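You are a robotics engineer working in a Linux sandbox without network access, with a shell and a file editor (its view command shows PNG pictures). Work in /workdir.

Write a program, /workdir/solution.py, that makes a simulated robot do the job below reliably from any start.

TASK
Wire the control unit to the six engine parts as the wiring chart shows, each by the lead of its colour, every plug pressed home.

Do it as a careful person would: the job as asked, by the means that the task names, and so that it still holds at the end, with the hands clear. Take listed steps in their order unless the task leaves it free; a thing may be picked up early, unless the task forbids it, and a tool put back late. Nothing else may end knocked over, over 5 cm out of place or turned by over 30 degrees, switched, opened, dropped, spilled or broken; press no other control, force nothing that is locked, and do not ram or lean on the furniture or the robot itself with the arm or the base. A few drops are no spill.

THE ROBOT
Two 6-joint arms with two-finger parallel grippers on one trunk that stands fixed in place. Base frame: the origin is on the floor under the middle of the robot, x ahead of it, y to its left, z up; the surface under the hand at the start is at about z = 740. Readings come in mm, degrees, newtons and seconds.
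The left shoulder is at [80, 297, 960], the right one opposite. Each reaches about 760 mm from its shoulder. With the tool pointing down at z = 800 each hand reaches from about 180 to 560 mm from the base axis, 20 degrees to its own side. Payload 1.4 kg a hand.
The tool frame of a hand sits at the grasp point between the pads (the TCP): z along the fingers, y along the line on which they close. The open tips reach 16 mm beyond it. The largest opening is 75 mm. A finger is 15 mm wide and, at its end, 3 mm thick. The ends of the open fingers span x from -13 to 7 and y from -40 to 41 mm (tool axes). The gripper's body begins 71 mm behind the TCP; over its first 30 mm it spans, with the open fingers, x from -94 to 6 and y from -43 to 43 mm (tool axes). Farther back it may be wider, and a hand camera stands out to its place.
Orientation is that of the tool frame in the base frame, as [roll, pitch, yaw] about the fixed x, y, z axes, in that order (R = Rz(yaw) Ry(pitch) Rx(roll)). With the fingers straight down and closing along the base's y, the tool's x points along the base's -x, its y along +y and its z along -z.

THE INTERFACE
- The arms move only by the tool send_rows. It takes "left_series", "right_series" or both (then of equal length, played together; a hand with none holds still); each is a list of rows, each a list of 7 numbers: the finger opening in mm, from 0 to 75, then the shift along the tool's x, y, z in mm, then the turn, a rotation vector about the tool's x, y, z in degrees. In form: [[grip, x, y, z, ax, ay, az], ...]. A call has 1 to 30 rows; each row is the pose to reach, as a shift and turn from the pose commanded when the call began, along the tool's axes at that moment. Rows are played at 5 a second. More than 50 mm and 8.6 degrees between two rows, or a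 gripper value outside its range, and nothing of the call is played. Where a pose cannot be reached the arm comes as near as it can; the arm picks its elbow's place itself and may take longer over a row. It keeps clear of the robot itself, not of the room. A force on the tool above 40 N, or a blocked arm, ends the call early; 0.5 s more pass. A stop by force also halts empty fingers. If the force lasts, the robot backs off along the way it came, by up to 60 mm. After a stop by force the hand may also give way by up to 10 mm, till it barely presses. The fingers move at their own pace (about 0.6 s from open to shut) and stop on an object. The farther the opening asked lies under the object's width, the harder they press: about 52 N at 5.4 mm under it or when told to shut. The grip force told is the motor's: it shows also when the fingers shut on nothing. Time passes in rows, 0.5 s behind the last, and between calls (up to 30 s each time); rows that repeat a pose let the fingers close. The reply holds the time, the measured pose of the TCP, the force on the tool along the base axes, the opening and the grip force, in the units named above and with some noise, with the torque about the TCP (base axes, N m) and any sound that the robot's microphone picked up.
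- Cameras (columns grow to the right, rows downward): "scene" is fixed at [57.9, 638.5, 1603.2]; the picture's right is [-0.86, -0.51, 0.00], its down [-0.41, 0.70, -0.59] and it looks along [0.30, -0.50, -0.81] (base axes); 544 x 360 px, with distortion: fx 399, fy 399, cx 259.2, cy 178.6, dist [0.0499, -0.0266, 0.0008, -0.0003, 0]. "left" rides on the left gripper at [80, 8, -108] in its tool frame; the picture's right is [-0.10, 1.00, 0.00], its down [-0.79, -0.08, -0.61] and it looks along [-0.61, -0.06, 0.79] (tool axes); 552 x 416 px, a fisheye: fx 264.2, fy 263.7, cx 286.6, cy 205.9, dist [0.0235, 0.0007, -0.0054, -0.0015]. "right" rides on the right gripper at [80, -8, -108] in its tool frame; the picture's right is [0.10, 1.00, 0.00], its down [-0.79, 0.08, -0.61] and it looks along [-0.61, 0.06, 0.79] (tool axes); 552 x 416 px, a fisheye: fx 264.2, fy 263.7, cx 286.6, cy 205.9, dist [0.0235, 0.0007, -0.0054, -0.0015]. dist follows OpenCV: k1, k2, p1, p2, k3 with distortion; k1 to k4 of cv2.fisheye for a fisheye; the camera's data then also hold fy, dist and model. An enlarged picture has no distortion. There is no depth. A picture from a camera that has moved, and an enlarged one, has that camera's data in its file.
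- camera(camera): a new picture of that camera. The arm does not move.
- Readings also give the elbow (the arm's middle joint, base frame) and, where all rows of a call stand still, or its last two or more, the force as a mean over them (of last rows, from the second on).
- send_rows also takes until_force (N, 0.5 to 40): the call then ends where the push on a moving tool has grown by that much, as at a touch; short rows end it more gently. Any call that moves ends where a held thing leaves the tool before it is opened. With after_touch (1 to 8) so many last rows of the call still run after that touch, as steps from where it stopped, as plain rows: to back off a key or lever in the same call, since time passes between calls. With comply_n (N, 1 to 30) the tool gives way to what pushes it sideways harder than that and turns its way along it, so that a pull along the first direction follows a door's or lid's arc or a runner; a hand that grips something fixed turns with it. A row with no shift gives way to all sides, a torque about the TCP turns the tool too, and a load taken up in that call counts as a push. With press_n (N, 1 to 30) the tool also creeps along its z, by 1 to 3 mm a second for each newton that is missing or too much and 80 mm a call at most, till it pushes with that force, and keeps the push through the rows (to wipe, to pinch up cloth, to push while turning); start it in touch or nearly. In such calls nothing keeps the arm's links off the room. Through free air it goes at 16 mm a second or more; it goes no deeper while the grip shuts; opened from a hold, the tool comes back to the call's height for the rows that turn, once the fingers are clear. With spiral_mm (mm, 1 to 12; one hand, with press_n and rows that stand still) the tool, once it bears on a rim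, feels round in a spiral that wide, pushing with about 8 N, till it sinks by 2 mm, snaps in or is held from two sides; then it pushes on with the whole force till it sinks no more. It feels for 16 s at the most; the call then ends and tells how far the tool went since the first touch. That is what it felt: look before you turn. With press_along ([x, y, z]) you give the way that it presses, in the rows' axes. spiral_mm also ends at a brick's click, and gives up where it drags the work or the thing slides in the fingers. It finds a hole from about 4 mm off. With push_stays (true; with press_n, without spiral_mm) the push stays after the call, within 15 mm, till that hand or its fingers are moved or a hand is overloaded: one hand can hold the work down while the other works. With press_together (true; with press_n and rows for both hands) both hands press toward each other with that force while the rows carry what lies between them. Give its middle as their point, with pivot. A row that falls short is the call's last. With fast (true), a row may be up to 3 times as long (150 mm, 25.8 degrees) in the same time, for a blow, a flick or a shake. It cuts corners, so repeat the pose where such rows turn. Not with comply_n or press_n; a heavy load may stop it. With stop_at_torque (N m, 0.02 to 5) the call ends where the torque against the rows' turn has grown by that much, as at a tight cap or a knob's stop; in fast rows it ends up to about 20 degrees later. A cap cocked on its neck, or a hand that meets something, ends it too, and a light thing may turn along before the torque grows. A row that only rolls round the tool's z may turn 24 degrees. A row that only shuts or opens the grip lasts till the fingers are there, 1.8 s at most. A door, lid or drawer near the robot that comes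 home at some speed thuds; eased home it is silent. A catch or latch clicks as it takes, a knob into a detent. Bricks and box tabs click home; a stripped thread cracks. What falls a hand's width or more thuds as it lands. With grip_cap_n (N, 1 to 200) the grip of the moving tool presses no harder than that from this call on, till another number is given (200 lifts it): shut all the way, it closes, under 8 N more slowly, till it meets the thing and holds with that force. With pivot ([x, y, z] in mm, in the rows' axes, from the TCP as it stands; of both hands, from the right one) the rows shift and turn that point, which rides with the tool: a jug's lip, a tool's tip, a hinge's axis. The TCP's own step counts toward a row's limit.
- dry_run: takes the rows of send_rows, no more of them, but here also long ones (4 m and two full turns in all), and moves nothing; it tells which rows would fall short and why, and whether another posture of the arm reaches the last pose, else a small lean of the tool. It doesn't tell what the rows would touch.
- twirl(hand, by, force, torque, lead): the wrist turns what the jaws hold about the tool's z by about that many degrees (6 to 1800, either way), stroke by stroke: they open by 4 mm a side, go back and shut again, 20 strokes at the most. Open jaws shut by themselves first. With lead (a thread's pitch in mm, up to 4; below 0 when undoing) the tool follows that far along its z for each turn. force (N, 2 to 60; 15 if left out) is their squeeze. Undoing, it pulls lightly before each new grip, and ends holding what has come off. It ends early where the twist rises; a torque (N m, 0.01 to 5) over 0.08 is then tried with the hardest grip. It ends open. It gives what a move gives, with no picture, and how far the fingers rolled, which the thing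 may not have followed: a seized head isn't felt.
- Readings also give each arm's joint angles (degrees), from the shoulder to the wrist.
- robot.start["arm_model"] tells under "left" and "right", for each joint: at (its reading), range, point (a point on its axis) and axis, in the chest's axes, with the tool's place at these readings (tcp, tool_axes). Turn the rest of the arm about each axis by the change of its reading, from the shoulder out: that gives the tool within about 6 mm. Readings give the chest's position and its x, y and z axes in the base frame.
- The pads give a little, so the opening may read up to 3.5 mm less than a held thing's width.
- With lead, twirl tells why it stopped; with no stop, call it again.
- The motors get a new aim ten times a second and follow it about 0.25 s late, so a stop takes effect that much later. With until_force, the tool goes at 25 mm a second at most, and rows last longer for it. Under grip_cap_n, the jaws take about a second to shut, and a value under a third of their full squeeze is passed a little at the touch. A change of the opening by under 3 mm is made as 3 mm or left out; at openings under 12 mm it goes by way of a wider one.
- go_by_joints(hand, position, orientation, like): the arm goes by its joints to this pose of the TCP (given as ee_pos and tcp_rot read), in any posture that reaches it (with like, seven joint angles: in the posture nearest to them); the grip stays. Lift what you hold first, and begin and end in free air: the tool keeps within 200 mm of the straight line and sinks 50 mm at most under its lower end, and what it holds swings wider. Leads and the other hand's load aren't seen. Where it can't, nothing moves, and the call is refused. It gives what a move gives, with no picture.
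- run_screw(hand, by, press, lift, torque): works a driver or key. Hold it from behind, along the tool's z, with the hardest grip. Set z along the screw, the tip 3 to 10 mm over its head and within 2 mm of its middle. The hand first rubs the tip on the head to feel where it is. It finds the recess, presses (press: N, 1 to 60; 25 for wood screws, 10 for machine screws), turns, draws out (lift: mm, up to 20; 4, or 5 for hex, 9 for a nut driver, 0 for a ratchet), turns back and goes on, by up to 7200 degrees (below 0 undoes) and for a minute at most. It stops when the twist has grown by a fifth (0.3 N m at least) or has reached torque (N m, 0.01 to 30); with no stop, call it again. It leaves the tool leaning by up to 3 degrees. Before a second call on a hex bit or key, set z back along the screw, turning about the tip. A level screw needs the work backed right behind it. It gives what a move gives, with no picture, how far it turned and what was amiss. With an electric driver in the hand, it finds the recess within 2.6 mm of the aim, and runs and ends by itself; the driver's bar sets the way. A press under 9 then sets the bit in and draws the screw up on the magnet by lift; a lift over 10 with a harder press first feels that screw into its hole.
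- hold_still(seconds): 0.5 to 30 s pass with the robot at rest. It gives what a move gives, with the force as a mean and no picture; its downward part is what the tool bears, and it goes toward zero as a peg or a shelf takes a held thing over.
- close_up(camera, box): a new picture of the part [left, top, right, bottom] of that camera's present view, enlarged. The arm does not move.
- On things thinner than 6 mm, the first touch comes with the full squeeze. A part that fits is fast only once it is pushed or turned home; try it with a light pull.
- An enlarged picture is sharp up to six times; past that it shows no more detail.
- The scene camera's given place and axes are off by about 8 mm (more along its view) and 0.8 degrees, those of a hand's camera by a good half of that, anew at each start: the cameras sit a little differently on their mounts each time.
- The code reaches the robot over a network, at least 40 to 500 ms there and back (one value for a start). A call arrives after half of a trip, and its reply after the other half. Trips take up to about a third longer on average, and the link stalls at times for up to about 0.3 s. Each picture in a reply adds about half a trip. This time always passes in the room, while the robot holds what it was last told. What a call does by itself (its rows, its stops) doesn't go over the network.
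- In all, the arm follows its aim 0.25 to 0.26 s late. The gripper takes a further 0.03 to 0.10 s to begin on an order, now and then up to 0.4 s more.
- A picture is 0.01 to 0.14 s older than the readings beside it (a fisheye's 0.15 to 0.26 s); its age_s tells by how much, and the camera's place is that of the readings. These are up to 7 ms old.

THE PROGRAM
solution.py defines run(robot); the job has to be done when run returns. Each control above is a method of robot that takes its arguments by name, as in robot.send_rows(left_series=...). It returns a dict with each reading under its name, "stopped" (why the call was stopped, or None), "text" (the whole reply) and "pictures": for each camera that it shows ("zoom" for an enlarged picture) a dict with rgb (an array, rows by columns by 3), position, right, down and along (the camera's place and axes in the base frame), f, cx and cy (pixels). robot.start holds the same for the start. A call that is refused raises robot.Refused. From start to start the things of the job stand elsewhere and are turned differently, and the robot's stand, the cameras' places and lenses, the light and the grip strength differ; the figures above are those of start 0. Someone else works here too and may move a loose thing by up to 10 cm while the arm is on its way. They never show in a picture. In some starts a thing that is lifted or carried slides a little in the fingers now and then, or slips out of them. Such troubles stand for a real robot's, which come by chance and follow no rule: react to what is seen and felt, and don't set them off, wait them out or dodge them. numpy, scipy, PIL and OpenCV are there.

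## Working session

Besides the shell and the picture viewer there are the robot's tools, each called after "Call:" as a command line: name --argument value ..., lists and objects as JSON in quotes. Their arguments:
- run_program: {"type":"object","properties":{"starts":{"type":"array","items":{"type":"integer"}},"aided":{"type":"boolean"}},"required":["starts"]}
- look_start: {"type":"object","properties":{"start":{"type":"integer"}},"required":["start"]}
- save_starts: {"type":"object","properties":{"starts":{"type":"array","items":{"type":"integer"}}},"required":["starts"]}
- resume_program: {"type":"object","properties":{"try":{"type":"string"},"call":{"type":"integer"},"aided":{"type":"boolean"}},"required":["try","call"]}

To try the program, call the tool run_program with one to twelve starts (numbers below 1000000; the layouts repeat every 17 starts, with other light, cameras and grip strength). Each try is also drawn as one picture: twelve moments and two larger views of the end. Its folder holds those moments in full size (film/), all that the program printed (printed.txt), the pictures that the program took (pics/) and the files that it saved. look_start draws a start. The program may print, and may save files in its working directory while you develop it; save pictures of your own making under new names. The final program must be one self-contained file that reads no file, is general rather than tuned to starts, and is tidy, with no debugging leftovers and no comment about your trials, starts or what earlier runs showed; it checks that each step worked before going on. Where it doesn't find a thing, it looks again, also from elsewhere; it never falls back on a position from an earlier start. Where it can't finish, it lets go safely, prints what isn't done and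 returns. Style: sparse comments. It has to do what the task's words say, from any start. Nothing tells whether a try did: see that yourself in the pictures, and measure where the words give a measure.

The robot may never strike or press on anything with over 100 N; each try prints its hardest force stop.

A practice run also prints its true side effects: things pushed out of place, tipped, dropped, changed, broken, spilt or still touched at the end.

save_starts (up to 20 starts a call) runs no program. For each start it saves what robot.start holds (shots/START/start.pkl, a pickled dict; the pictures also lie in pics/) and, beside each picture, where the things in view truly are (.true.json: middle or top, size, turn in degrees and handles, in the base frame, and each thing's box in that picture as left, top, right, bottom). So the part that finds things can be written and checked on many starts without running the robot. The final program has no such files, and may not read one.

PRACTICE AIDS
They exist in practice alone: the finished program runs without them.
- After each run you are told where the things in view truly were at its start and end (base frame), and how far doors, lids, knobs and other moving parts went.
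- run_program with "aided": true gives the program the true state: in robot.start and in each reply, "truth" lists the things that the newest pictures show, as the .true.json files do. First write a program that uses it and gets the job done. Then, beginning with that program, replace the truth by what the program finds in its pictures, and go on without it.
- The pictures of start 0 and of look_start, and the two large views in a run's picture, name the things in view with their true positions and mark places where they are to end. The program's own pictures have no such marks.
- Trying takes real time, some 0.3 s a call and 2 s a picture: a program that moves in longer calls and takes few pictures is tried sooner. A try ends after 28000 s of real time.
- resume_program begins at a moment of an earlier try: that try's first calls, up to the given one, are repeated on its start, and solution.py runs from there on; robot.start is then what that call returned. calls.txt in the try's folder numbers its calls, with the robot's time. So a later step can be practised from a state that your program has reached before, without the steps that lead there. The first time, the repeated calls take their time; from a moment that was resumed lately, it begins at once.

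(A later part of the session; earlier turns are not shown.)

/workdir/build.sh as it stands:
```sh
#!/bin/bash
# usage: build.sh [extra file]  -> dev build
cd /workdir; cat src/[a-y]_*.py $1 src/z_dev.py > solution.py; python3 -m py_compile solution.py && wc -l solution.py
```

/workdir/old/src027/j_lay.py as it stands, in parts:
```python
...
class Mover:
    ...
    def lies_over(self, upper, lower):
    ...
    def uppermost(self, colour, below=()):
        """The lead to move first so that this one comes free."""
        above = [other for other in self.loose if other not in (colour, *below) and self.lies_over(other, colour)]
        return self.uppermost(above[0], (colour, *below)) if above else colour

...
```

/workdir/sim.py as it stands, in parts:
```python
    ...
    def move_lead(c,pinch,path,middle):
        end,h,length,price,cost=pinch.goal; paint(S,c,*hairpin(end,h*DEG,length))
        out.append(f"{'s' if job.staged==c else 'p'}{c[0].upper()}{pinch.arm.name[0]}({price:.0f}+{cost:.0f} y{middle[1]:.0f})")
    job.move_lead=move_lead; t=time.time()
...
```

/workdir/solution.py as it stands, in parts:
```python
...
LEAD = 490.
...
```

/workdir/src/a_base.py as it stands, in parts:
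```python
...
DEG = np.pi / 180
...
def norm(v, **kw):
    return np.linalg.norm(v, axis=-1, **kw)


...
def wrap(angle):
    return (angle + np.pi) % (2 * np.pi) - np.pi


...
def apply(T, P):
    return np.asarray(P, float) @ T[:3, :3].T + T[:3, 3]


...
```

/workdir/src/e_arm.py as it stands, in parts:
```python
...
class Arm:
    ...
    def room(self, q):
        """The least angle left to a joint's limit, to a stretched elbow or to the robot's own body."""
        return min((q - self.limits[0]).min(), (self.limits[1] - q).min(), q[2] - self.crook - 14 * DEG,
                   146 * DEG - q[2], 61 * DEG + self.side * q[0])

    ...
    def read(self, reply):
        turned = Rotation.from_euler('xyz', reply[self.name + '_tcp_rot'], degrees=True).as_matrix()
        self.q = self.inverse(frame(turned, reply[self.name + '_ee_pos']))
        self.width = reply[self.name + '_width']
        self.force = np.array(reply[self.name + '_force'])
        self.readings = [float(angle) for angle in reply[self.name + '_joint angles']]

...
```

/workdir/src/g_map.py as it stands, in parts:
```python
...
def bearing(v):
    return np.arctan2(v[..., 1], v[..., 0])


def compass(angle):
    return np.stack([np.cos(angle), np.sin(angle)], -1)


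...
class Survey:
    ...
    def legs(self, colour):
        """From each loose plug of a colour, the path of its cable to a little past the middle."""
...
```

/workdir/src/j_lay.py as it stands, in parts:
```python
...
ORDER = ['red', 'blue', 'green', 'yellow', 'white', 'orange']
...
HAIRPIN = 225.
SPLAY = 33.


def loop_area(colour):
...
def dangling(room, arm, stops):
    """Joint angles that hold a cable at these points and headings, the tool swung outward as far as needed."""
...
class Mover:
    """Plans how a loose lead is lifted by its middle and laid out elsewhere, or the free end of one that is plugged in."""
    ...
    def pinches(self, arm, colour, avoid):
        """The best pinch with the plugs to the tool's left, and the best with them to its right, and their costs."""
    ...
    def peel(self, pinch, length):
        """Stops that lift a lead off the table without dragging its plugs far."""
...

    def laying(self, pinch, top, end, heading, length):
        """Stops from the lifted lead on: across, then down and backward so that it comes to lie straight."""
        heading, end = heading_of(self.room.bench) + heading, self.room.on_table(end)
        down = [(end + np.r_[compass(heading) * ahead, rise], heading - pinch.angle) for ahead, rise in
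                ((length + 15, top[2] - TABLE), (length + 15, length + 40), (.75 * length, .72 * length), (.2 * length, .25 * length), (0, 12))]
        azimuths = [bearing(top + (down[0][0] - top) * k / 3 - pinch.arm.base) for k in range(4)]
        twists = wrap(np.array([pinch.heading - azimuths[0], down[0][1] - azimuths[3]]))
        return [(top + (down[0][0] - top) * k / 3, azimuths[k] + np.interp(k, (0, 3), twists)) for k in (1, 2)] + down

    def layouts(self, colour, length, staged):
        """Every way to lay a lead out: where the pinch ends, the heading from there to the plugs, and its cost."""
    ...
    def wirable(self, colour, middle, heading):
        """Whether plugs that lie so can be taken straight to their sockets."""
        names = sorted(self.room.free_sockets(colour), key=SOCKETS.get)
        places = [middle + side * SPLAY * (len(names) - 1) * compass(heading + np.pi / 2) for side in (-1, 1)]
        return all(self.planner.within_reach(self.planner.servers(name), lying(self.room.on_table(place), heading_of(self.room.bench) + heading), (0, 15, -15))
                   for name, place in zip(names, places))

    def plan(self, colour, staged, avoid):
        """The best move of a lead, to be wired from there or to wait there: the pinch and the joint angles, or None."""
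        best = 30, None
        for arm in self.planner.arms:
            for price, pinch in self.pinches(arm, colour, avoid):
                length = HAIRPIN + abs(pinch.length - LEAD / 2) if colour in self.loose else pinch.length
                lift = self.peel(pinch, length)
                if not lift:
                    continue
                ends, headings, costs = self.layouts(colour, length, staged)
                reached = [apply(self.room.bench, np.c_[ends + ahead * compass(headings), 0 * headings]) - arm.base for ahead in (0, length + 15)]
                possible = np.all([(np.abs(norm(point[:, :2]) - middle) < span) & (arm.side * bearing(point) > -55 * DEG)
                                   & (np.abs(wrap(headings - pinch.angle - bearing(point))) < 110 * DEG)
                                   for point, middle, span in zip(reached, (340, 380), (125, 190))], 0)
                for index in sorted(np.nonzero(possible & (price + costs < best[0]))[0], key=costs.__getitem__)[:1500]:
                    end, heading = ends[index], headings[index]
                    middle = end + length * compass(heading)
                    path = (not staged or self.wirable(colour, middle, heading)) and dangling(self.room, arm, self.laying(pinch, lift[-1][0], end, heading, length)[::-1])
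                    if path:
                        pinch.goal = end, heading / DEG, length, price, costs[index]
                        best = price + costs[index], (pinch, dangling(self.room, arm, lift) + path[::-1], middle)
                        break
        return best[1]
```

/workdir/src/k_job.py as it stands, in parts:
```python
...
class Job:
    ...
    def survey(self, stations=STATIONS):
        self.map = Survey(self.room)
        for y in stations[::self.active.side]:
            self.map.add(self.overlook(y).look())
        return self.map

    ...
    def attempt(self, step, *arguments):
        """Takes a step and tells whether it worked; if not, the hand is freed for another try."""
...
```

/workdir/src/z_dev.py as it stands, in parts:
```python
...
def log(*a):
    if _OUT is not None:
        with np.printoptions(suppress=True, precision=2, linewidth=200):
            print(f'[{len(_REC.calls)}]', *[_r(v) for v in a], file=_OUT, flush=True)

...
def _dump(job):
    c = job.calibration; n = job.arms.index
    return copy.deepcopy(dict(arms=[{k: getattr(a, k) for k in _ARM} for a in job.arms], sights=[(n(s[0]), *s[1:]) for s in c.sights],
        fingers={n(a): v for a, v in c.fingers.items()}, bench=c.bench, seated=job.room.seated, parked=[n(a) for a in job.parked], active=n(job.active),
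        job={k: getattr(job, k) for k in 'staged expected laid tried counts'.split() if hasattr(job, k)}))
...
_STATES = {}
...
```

View /workdir/v/m.png

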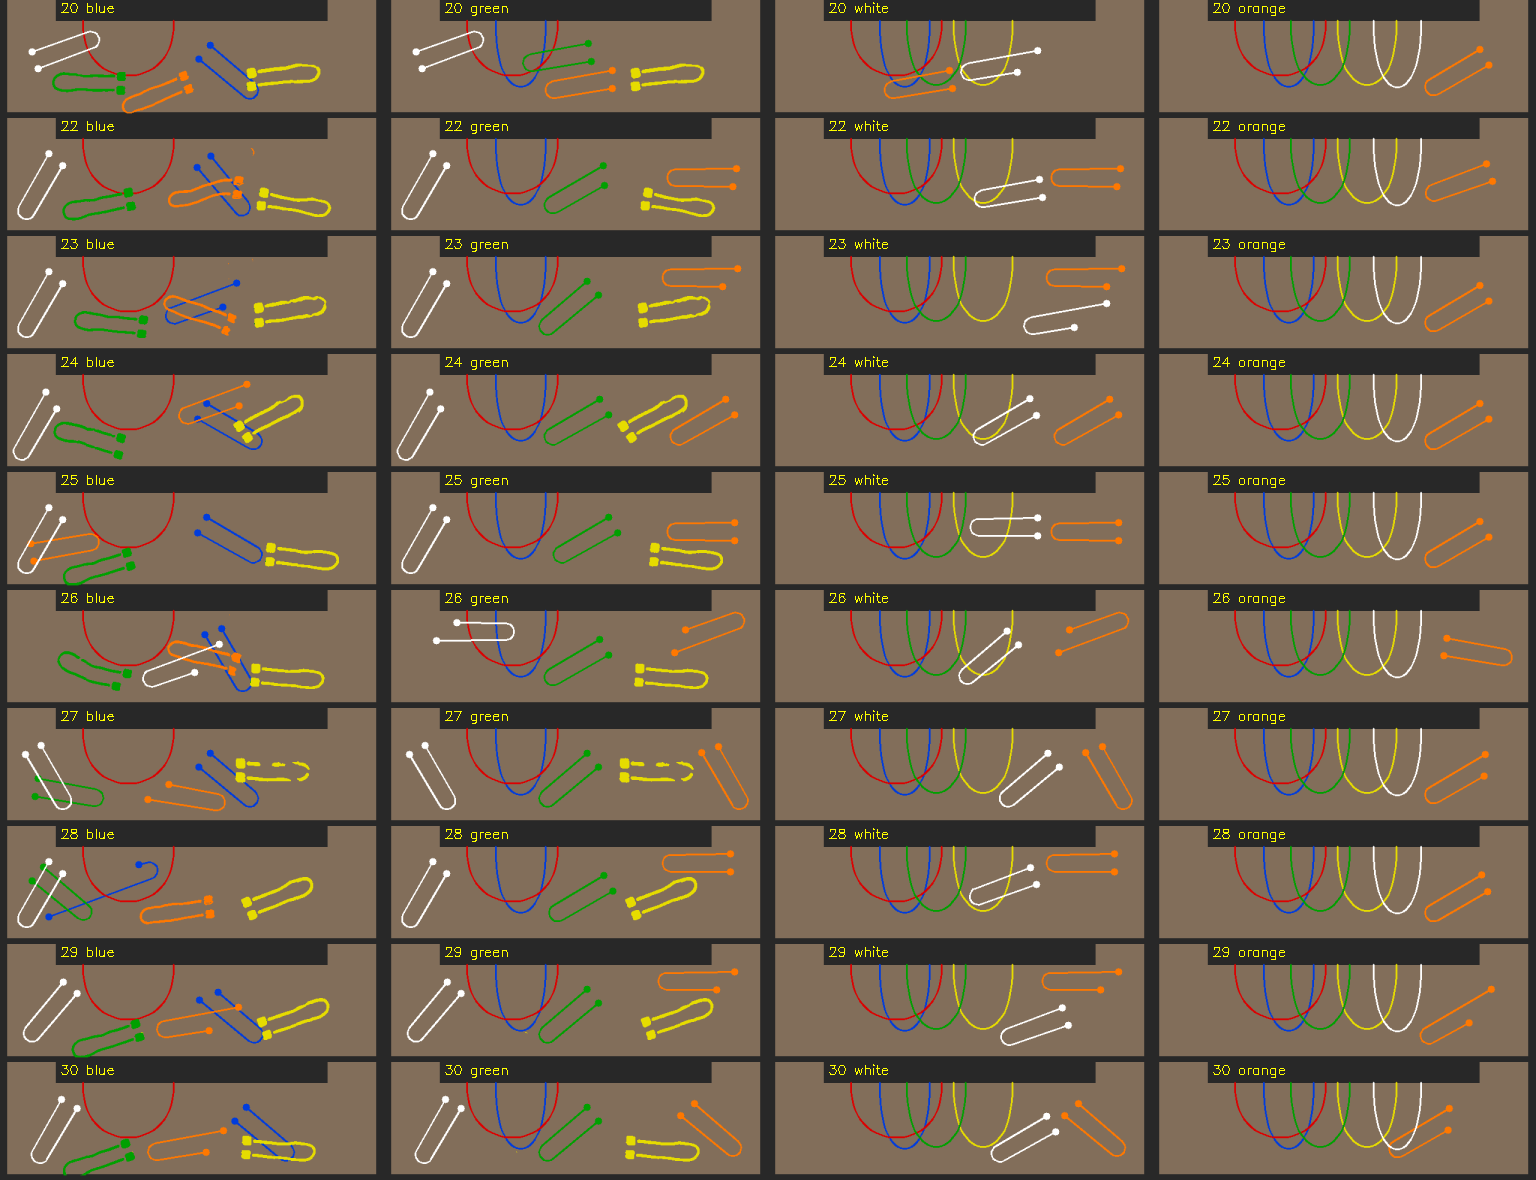

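```bash
cd /workdir; python3 - <<'E'
p='src/j_lay.py'; s=open(p).read()
s=s.replace('''    def laying(self, pinch, top, end, heading, length):''','''    def laying(self, pinch, angle, top, end, heading, length):''').replace("rise], heading - pinch.angle) for","rise], heading - angle) for")
a=s.index('    def plan(')
s=s[:a]+'''    def plan(self, colour, staged, avoid):
        """The best move of a lead, to be wired from there or to wait there: the pinch and the joint angles, or None."""
        best = 30, None
        for arm in self.planner.arms:
            for price, pinch in self.pinches(arm, colour, avoid):
                length = HAIRPIN + abs(pinch.length - LEAD / 2) if colour in self.loose else pinch.length
                lift = self.peel(pinch, length)
                if not lift:
                    continue
                ends, headings, costs = self.layouts(colour, length, staged)
                reached = [apply(self.room.bench, np.c_[ends + ahead * compass(headings), 0 * headings]) - arm.base for ahead in (0, length + 15)]
                sides = [(pinch.angle, price)]
                if colour in self.loose:
                    sides = [(np.copysign(np.pi / 2, pinch.angle), price), (np.copysign(np.pi / 2, -pinch.angle), price + FLIP)]
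                for angle, price in sides:
                    possible = np.all([(np.abs(norm(point[:, :2]) - middle) < span) & (arm.side * bearing(point) > -55 * DEG)
                                       & (np.abs(wrap(headings - angle - bearing(point))) < 110 * DEG)
                                       for point, middle, span in zip(reached, (340, 380), (125, 190))], 0)
                    for index in sorted(np.nonzero(possible & (price + costs < best[0]))[0], key=costs.__getitem__)[:1500]:
                        end, heading = ends[index], headings[index]
                        middle = end + length * compass(heading)
                        path = ((not staged or self.wirable(colour, middle, heading))
                                and dangling(self.room, arm, self.laying(pinch, angle, lift[-1][0], end, heading, length)[::-1]))
                        if path:
                            pinch.goal = end, heading / DEG, length, price, costs[index], pinch.angle / DEG, angle / DEG
                            best = price + costs[index], (pinch, dangling(self.room, arm, lift) + path[::-1], middle)
                            break
        return best[1]

'''
s=s.replace("SPLAY = 33.\n","SPLAY = 33.\nFLIP = 1.5\n")
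open(p,'w').write(s)
E
sed -i 's/end,h,length,price,cost=pinch.goal/end,h,length,price,cost,a0,a1=pinch.goal/; s/{pinch.arm.name\[0\]}(/{pinch.arm.name[0]}{"f"*int(a0*a1<0)}(/' sim.py
cat > x4.py <<'E'
FLIP = -8
def wire(self):
    _STATES[len(_REC.calls)] = _dump(self)
    mover = Mover(self.planner, self.survey())
    for a in ORDER:
        for b in ORDER[:ORDER.index(a)]:
            if a in mover.loose and b in mover.loose: self.lies_over(mover, a, b)
    for k, c in enumerate(['yellow', 'blue', 'white', 'green', 'red', 'yellow']):
        c = self.uppermost(mover, c)
        move = mover.plan(c, False, [])
        if move:
            log('PLAN park', c, move[0].arm.name, move[0].place, move[0].goal)
            self.attempt(self.move_lead, c, *move)
        mover = Mover(self.planner, self.survey())
Job.wire = wire
E
./build.sh x4.py
```

```text
2163 solution.py
```

Call:
run_program --starts '[24,25,27]'

```text
start 24: the program ran to its end; ended at 455 s after 247 calls; force stops 0; side effects: none; picture: runs/028_start24/film.png
truly, at the start (base frame, mm): blue lead middle [467.0, -323.0, 743.0]; blue plug middle [417.0, -205.0, 747.0], turned 17.0 degrees; blue plug middle [461.0, -192.0, 747.0], turned 17.0 degrees; red lead middle [405.0, 38.0, 743.0]; red plug middle [392.0, 167.0, 747.0], turned -4.0 degrees; red plug middle [438.0, 164.0, 747.0], turned -4.0 degrees; yellow lead middle [362.0, -194.0, 743.0]; yellow plug middle [277.0, -98.0, 747.0], turned 36.0 degrees; yellow plug middle [314.0, -71.0, 747.0], turned 36.0 degrees; green lead middle [284.0, 453.0, 746.0]; green plug middle [221.0, 334.0, 747.0], turned 163.0 degrees; green plug middle [276.0, 326.0, 747.0], turned 164.0 degrees; orange lead middle [282.0,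 198.0, 743.0]; orange plug middle [251.0, 83.0, 747.0], turned 163.0 degrees; orange plug middle [295.0, 70.0, 747.0], turned 163.0 degrees; white lead middle [280.0, 410.0, 743.0]
truly, at the end (base frame, mm): blue lead middle [416.0, -309.0, 745.0]; blue plug middle [347.0, -421.0, 747.0], turned -21.0 degrees; blue plug middle [400.0, -436.0, 747.0], turned -27.0 degrees; red lead middle [406.0, 115.0, 745.0]; red plug middle [325.0, 4.0, 747.0], turned -20.0 degrees; red plug middle [409.0, -17.0, 747.0], turned -17.0 degrees; yellow lead middle [376.0, -154.0, 743.0]; yellow plug middle [320.0, -272.0, 747.0], turned 142.0 degrees; yellow plug middle [258.0, -223.0, 747.0], turned 138.0 degrees; green lead middle [311.0, 498.0, 748.0]; green plug middle [440.0, 548.0, 747.0], turned -60.0 degrees; green plug middle [395.0, 585.0, 747.0], turned -58.0 degrees; orange lead middle [282.0, 198.0, 743.0]; orange plug middle [251.0, 83.0, 747.0], turned 163.0 degrees; orange plug middle [295.0, 70.0, 747.0], turned 163.0 degrees; white lead middle [280.0, 410.0, 743.0]
Not done: red plug in socket PEDAL, blue plug in socket AIR, green plug in socket OXYGEN, blue plug in socket 1, red plug in socket 2, yellow plug in socket 3, green plug in socket 4, orange plug in socket 5, white plug in socket 6, yellow plug in socket CRANK, white plug in socket COIL, orange plug in socket THROTTLE.

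start 25: the program ran to its end; ended at 533 s after 241 calls; force stops 0; side effects: none; picture: runs/028_start25/film.png
truly, at the start (base frame, mm): blue lead middle [406.0, -219.0, 743.0]; blue plug middle [414.0, -89.0, 747.0], turned -14.0 degrees; blue plug middle [459.0, -100.0, 747.0], turned -14.0 degrees; red lead middle [338.0, 121.0, 743.0]; red plug middle [374.0, 246.0, 747.0], turned -25.0 degrees; red plug middle [416.0, 225.0, 747.0], turned -27.0 degrees; yellow lead middle [269.0, -250.0, 743.0]; yellow plug middle [256.0, -121.0, 747.0], turned -5.0 degrees; yellow plug middle [302.0, -124.0, 747.0], turned -5.0 degrees; green lead middle [230.0, 474.0, 743.0]; green plug middle [244.0, 344.0, 747.0], turned -164.0 degrees; green plug middle [288.0, 357.0, 747.0], turned -164.0 degrees; orange lead middle [334.0, 134.0, 743.0]; orange plug middle [262.0, 27.0, 747.0], turned 160.0 degrees; orange plug middle [304.0, 6.0, 747.0], turned 156.0 degrees; white lead middle [465.0, 481.0, 743.0]
truly, at the end (base frame, mm): blue lead middle [439.0, -262.0, 745.0]; blue plug middle [413.0, -394.0, 747.0], turned 0.0 degrees; blue plug middle [458.0, -386.0, 747.0], turned -6.0 degrees; red lead middle [315.0, 136.0, 743.0]; red plug middle [355.0, 260.0, 747.0], turned -33.0 degrees; red plug middle [415.0, 226.0, 747.0], turned -38.0 degrees; yellow lead middle [391.0, -115.0, 743.0]; yellow plug middle [366.0, -244.0, 747.0], turned 148.0 degrees; yellow plug middle [282.0, -202.0, 747.0], turned 146.0 degrees; green lead middle [326.0, 564.0, 748.0]; green plug middle [412.0, 675.0, 747.0], turned 131.0 degrees; green plug middle [448.0, 599.0, 747.0], turned 126.0 degrees; orange lead middle [284.0, 240.0, 745.0]; orange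 plug middle [291.0, 385.0, 747.0], turned 169.0 degrees; orange plug middle [363.0, 334.0, 747.0], turned 161.0 degrees; white lead middle [324.0, 544.0, 744.0]
Not done: red plug in socket PEDAL, blue plug in socket AIR, green plug in socket OXYGEN, blue plug in socket 1, red plug in socket 2, yellow plug in socket 3, green plug in socket 4, orange plug in socket 5, white plug in socket 6, yellow plug in socket CRANK, white plug in socket COIL, orange plug in socket THROTTLE.

start 27: the program ran to its end; ended at 397 s after 220 calls; force stops 0; side effects: none; picture: runs/028_start27/film.png
truly, at the start (base frame, mm): blue lead middle [377.0, -283.0, 746.0]; blue plug middle [414.0, -159.0, 751.0], turned -26.0 degrees; blue plug middle [444.0, -173.0, 747.0], turned -22.0 degrees; red lead middle [407.0, -4.0, 764.0]; red plug middle [399.0, 106.0, 747.0], turned -30.0 degrees; red plug middle [439.0, 83.0, 747.0], turned -30.0 degrees; yellow lead middle [397.0, -202.0, 743.0]; yellow plug middle [375.0, -74.0, 747.0], turned -4.0 degrees; yellow plug middle [422.0, -75.0, 747.0], turned -1.0 degrees; green lead middle [390.0, 431.0, 743.0]; green plug middle [319.0, 322.0, 747.0], turned 157.0 degrees; green plug middle [361.0, 304.0, 747.0], turned 157.0 degrees; orange lead middle [363.0, 136.0, 743.0]; orange plug middle [304.0, 20.0, 747.0], turned 163.0 degrees; orange plug middle [348.0, 7.0, 747.0], turned 163.0 degrees; white lead middle [478.0, 424.0, 743.0]
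truly, at the end (base frame, mm): blue lead middle [504.0, -249.0, 746.0]; blue plug middle [539.0, -349.0, 747.0], turned -166.0 degrees; blue plug middle [534.0, -390.0, 749.0], turned -172.0 degrees; red lead middle [396.0, 1.0, 763.0]; red plug middle [399.0, 107.0, 747.0], turned -33.0 degrees; red plug middle [434.0, 98.0, 748.0], turned -35.0 degrees; yellow lead middle [396.0, -199.0, 744.0]; yellow plug middle [312.0, -306.0, 747.0], turned -23.0 degrees; yellow plug middle [396.0, -333.0, 747.0], turned -17.0 degrees; green lead middle [410.0, 477.0, 744.0]; green plug middle [448.0, 603.0, 747.0], turned 151.0 degrees; green plug middle [505.0, 570.0, 747.0], turned 147.0 degrees; orange lead middle [363.0, 136.0, 743.0]; orange plug middle [304.0, 20.0, 747.0], turned 163.0 degrees; orange plug middle [348.0, 7.0, 747.0], turned 163.0 degrees; white lead middle [318.0, 490.0, 745.0]
Not done: red plug in socket PEDAL, blue plug in socket AIR, green plug in socket OXYGEN, blue plug in socket 1, red plug in socket 2, yellow plug in socket 3, green plug in socket 4, orange plug in socket 5, white plug in socket 6, yellow plug in socket CRANK, white plug in socket COIL, orange plug in socket THROTTLE.
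```

```bash
cd /workdir; grep -hE "PLAN|TROUB|over |pinch|HEARD" runs/028_*/out.txt | cut -c1-130; python3 maps.py 028_start24 40 300 028_start25 40 300 028_start27 40 300; python3 -c "
import cv2;i=cv2.imread('v/m.png');cv2.imwrite('v/m.png',cv2.resize(i,None,fx=.7,fy=.7,interpolation=cv2.INTER_AREA))"
```

```text
[40] over white green [-184.75  323.47] -5.96
[42] over white green [-223.6  388.2] -5.67
[44] over white green [-202.18  265.71] 2.24
[44] PLAN park yellow right [ -88.72 -373.65] ([-115. -200.] -110.0 230.0 -7.28 0.4 94.39 -90.0)
[54] pinch 2.8 [ 1.26 -0.16 -0.76] [-1.6 -0.3  8.3]
[76] PLAN park blue right [ -15.92 -513.25] ([ -55. -305.] -100.0 225.0 -8.0 1.29 83.69 -90.0)
[86] pinch 3.1 [-0.31  0.4  -2.68] [-1.3 -0.5  5.3]
[110] over green white [-185.28  323.95] 6.01
[111] over green white [-201.89  266.33] -2.37
[113] over green white [-223.93  388.28] 5.79
[113] PLAN park green left [-190.96  456.75] ([-55. 340.] 130.0 225.0 -8.0 2.67 -102.51 90.0)
[120] pinch 2.8 [0.26 0.55 1.27] [-0.8 -1.7  5.8]
[142] PLAN park green left [-59.7  338.89] ([-235.  355.] 40.0 225.0 -7.5 3.31 88.17 -90.0)
[152] pinch 2.4 [0.61 0.75 0.32] [-2.5 -0.1  9.4]
[177] PLAN park red left [ -95.18 -148.65] ([-55. 115.] -110.0 225.0 -8.0 0.38 83.49 -90.0)
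[185] pinch 3.1 [ 0.07 -0.68  1.45] [ 2.8 -1.6  3.6]
[207] PLAN park yellow right [-103.45 -203.93] ([ -55. -170.] -130.0 230.0 -7.75 0.28 103.25 -90.0)
[216] pinch 3.1 [-0.26 -1.3   0.4 ] [-3.5 -2.   9. ]
[40] over orange red [-171.06  -97.93] 7.09
[42] over orange red [-125.15   83.69] 3.61
[42] PLAN park yellow right [-221.25 -485.96] ([-115. -140.] -110.0 230.0 -6.81 0.33 90.85 -90.0)
[50] pinch 3.2 [ 1.41 -0.11  2.11] [-0.9 -1.3  7.1]
[70] PLAN park blue right [-110.98 -452.03] ([ -55. -305.] -90.0 225.0 -8.0 1.59 85.28 -90.0)
[80] pinch 3.0 [ 0.41  0.39 -0.88] [-2.5 -0.7  8.8]
[103] PLAN park white left [-29.74 437.86] ([-160.  310.] 90.0 230.0 -7.25 2.94 -100.12 90.0)
[110] pinch 2.8 [0.23 1.57 1.76] [-1.8 -0.9  2.9]
[134] PLAN park green left [-283.51  425.83] ([-235.  370.] 40.0 225.0 -8.0 2.73 -82.08 90.0)
[142] pinch 3.4 [0.77 3.11 4.28] [-0.3 -1.4  7.7]
[169] over orange red [-124.71   83.93] 3.24
[169] PLAN park orange left [-103.19   68.4 ] ([-235.   10.] 80.0 255.0 -2.33 10.38 -51.65 90.0)
[176] pinch 3.2 [ 0.25 -0.25  1.37] [-0.5  0.3  6.5]
[200] PLAN park yellow right [-110.11 -139.39] ([ -55. -170.] -120.0 230.0 -7.7 0.26 96.85 -90.0)
[210] pinch 3.0 [ 0.14  0.51 -0.1 ] [-2.6 -1.9  5.6]
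[39] over yellow blue [-145.95 -389.75] -4.86
[40] over yellow blue [-172.17 -344.12] -8.29
[41] over blue yellow [-145.55 -390.04] 4.92
[42] over blue yellow [-171.79 -343.81] 8.28
[42] PLAN park blue right [-208.43 -461.81] ([ -55. -290.] -90.0 225.0 -8.0 1.28 82.67 -90.0)
[49] pinch 3.0 [ 2.13 -1.92  2.  ] [-0.9  0.3  7.1]
[71] PLAN park blue right [ -80.75 -318.05] ([ -55. -245.] -90.0 265.0 -6.0 1.16 23.48 -90.0)
[81] pinch 3.0 [6.03 1.42 0.04] [-0.1 -0.8  4.4]
[106] PLAN park white left [-48.91 430.26] ([-250.  310.] 70.0 225.0 -7.5 2.45 -81.36 90.0)
[113] pinch 2.2 [1.69 0.58 2.07] [-1.1 -1.2  2.2]
[136] PLAN park green left [-115.7   430.13] ([-175.  310.] 60.0 225.0 -8.0 3.27 -87.34 90.0)
[144] pinch 3.0 [ 0.27 -0.54  2.9 ] [-2.3 -1.   5.4]
[167] PLAN park red left [ -77.1  -139.58] ([-55. 190.] -100.0 230.0 -7.25 0.45 103.75 -90.0)
[177] pinch 0.0 [ 1.14 -0.57  1.7 ] [ 2.5 -0.9  4.6]
[177] TROUBLE the fingers did not get the red cable alone
[190] PLAN park yellow right [-152.52 -393.24] ([-115. -200.] -110.0 225.0 -8.0 0.4 98.1 -90.0)
[197] pinch 3.0 [ 0.68 -0.64  1.59] [-1.3  0.2  4.9]
```

View /workdir/v/m.png

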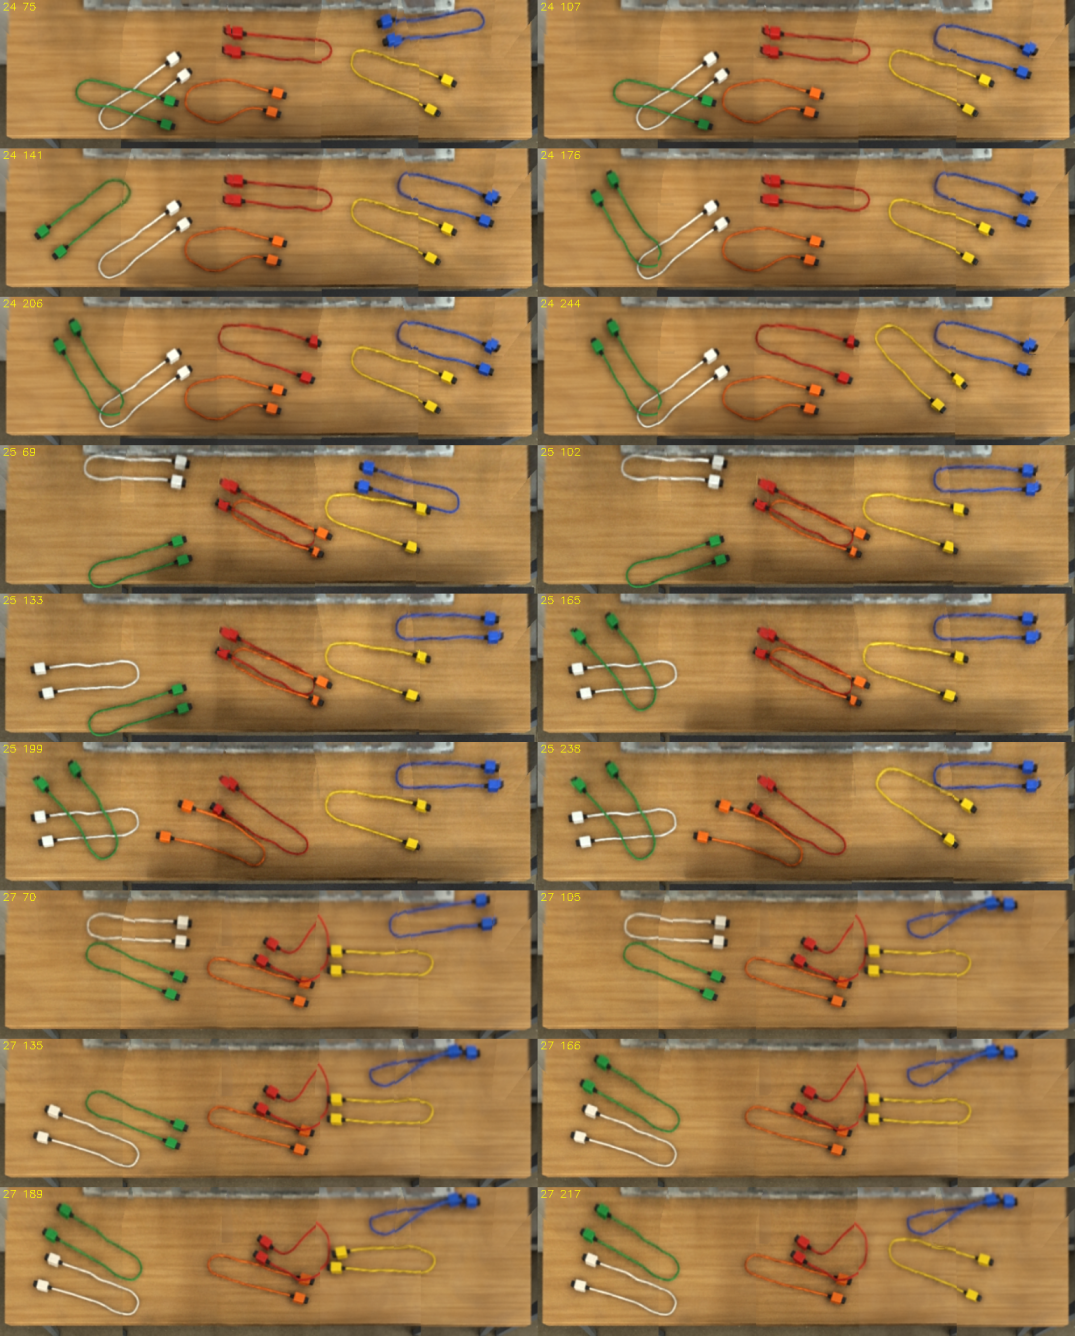

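```bash
cd /workdir; python3 - <<'E'
p='src/j_lay.py'; s=open(p).read()
s=s.replace("FLIP = 1.5\n","")
s=s.replace('''                sides = [(pinch.angle, price)]
                if colour in self.loose:
                    sides = [(np.copysign(np.pi / 2, pinch.angle), price), (np.copysign(np.pi / 2, -pinch.angle), price + FLIP)]
''','''                sides = [(pinch.angle, price)]
                if colour in self.loose and length < HAIRPIN + 32 and abs(np.sin(pinch.angle)) > .7:
                    sides.append((-pinch.angle, price + 1))
''')
s=s.replace('''        return best[1]
''','''        return best[1]

    def idle(self, colour, move):
        """Whether a move would leave a lead about where it is."""
        return norm(np.mean([leg[0] for leg in self.legs[colour]], 0) - move[2]) < 40
''')
open(p,'w').write(s)
p='src/k_job.py'; s=open(p).read()
s=s.replace('''                if move:
                    log('PLAN park\'''','''                if move and (first != other or not mover.idle(first, move)):
                    log('PLAN park\'''')
open(p,'w').write(s)
E
(N=1 python3 sim.py 027_start2{0,2,3,4,5} & N=2 python3 sim.py 027_start2{6,7,8,9} 027_start30; wait) 2>&1 | tail -20; python3 -c "
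import cv2,numpy as np;cv2.imwrite('v/m.png',np.vstack([cv2.imread('v/m1.png'),cv2.imread('v/m2.png')]))"
```

```text
26 pWl(3+7 y-103) sRl(1+4 y496) sBrf(3+8 y-191) pOr(2+1 y-320) pWl(2+2 y465) sGl(0+2 y-95) sYr(1+3 y-104) pWl(0+6 y-177) !no way to move the white lead sOr(0+3 y-338) 21
27 pOlf(1+9 y521) pWlf(2+5 y142) pGl(0+3 y476) sRl(2+3 y330) sBr(0+7 y-43) pOl(2+11 y451) pOl(0+10 y535) sGl(0+3 y-57) pOl(0+8 y476) sYr(0+3 y-118) pOl(0+7 y157) pOr(0+1 y-373) sWrf(1+3 y-305) sOrf(1+2 y-470) 23
28 pWl(1+4 y450) pGl(0+3 y512) sRl(0+3 y337) sBl(10+10 y486) pOl(3+9 y-219) pOr(0+3 y-515) sGl(0+2 y-110) sYr(0+3 y-110) sWl(0+26 y-246) sOr(1+2 y-474) 18
29 pWl(0+3 y405) sRl(1+3 y325) pOl(3+8 y-161) sBrf(2+5 y-216) pOr(2+2 y-530) sGl(1+2 y-57) sYr(0+3 y-110) pWl(0+6 y-170) sWr(0+3 y-351) sOr(4+3 y-507) 24
30 pOl(2+9 y-106) pWlf(2+3 y535) sRl(1+4 y257) sBrf(1+7 y-336) pOl(2+6 y-315) pOr(2+1 y-369) sGl(0+2 y-57) sYr(0+3 y-110) sWl(0+3 y-286) sOrf(1+3 y-417) 20
20 pWl(1+4 y525) sRl(1+3 y-125) sBr(0+7 y-43) pOl(1+8 y-122) sGl(0+4 y-47) pOl(0+8 y70) sYr(0+3 y-110) pOl(0+8 y28) sWl(0+9 y450) pOl(0+5 y-275) sOr(0+2 y-470) 28
22 pWl(1+4 y450) sRl(3+3 y341) sBr(0+9 y-40) pOl(0+9 y-166) sGl(1+6 y-78) pOr(3+2 y-302) sYr(1+3 y-119) pWl(0+6 y-167) sWr(0+5 y-276) sOr(0+2 y-486) 22
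23 pWl(1+4 y450) sRrf(4+5 y-155) sBrf(1+4 y-125) pOr(1+2 y-540) sGl(0+2 y-57) sYr(0+3 y-110) pWl(0+7 y-80) sWr(3+3 y-496) sOr(0+2 y-470) 23
24 pWlf(2+4 y535) pWl(0+4 y453) sRl(0+4 y295) pOl(3+9 y-195) sBr(0+13 y-35) pOr(0+2 y-515) sGl(0+2 y-95) sYr(0+3 y-110) pWl(0+6 y-200) pWl(1+6 y-177) sWl(1+9 y-249) sOr(1+2 y-470) 26
25 pOl(6+10 y535) pOl(0+10 y532) pWlf(2+4 y540) sRl(0+3 y116) sBr(0+7 y-35) pOl(1+7 y-285) pOr(0+2 y-530) sGl(0+2 y-125) sYr(1+4 y-129) sWlf(2+4 y-260) sOr(0+2 y-470) 20
```

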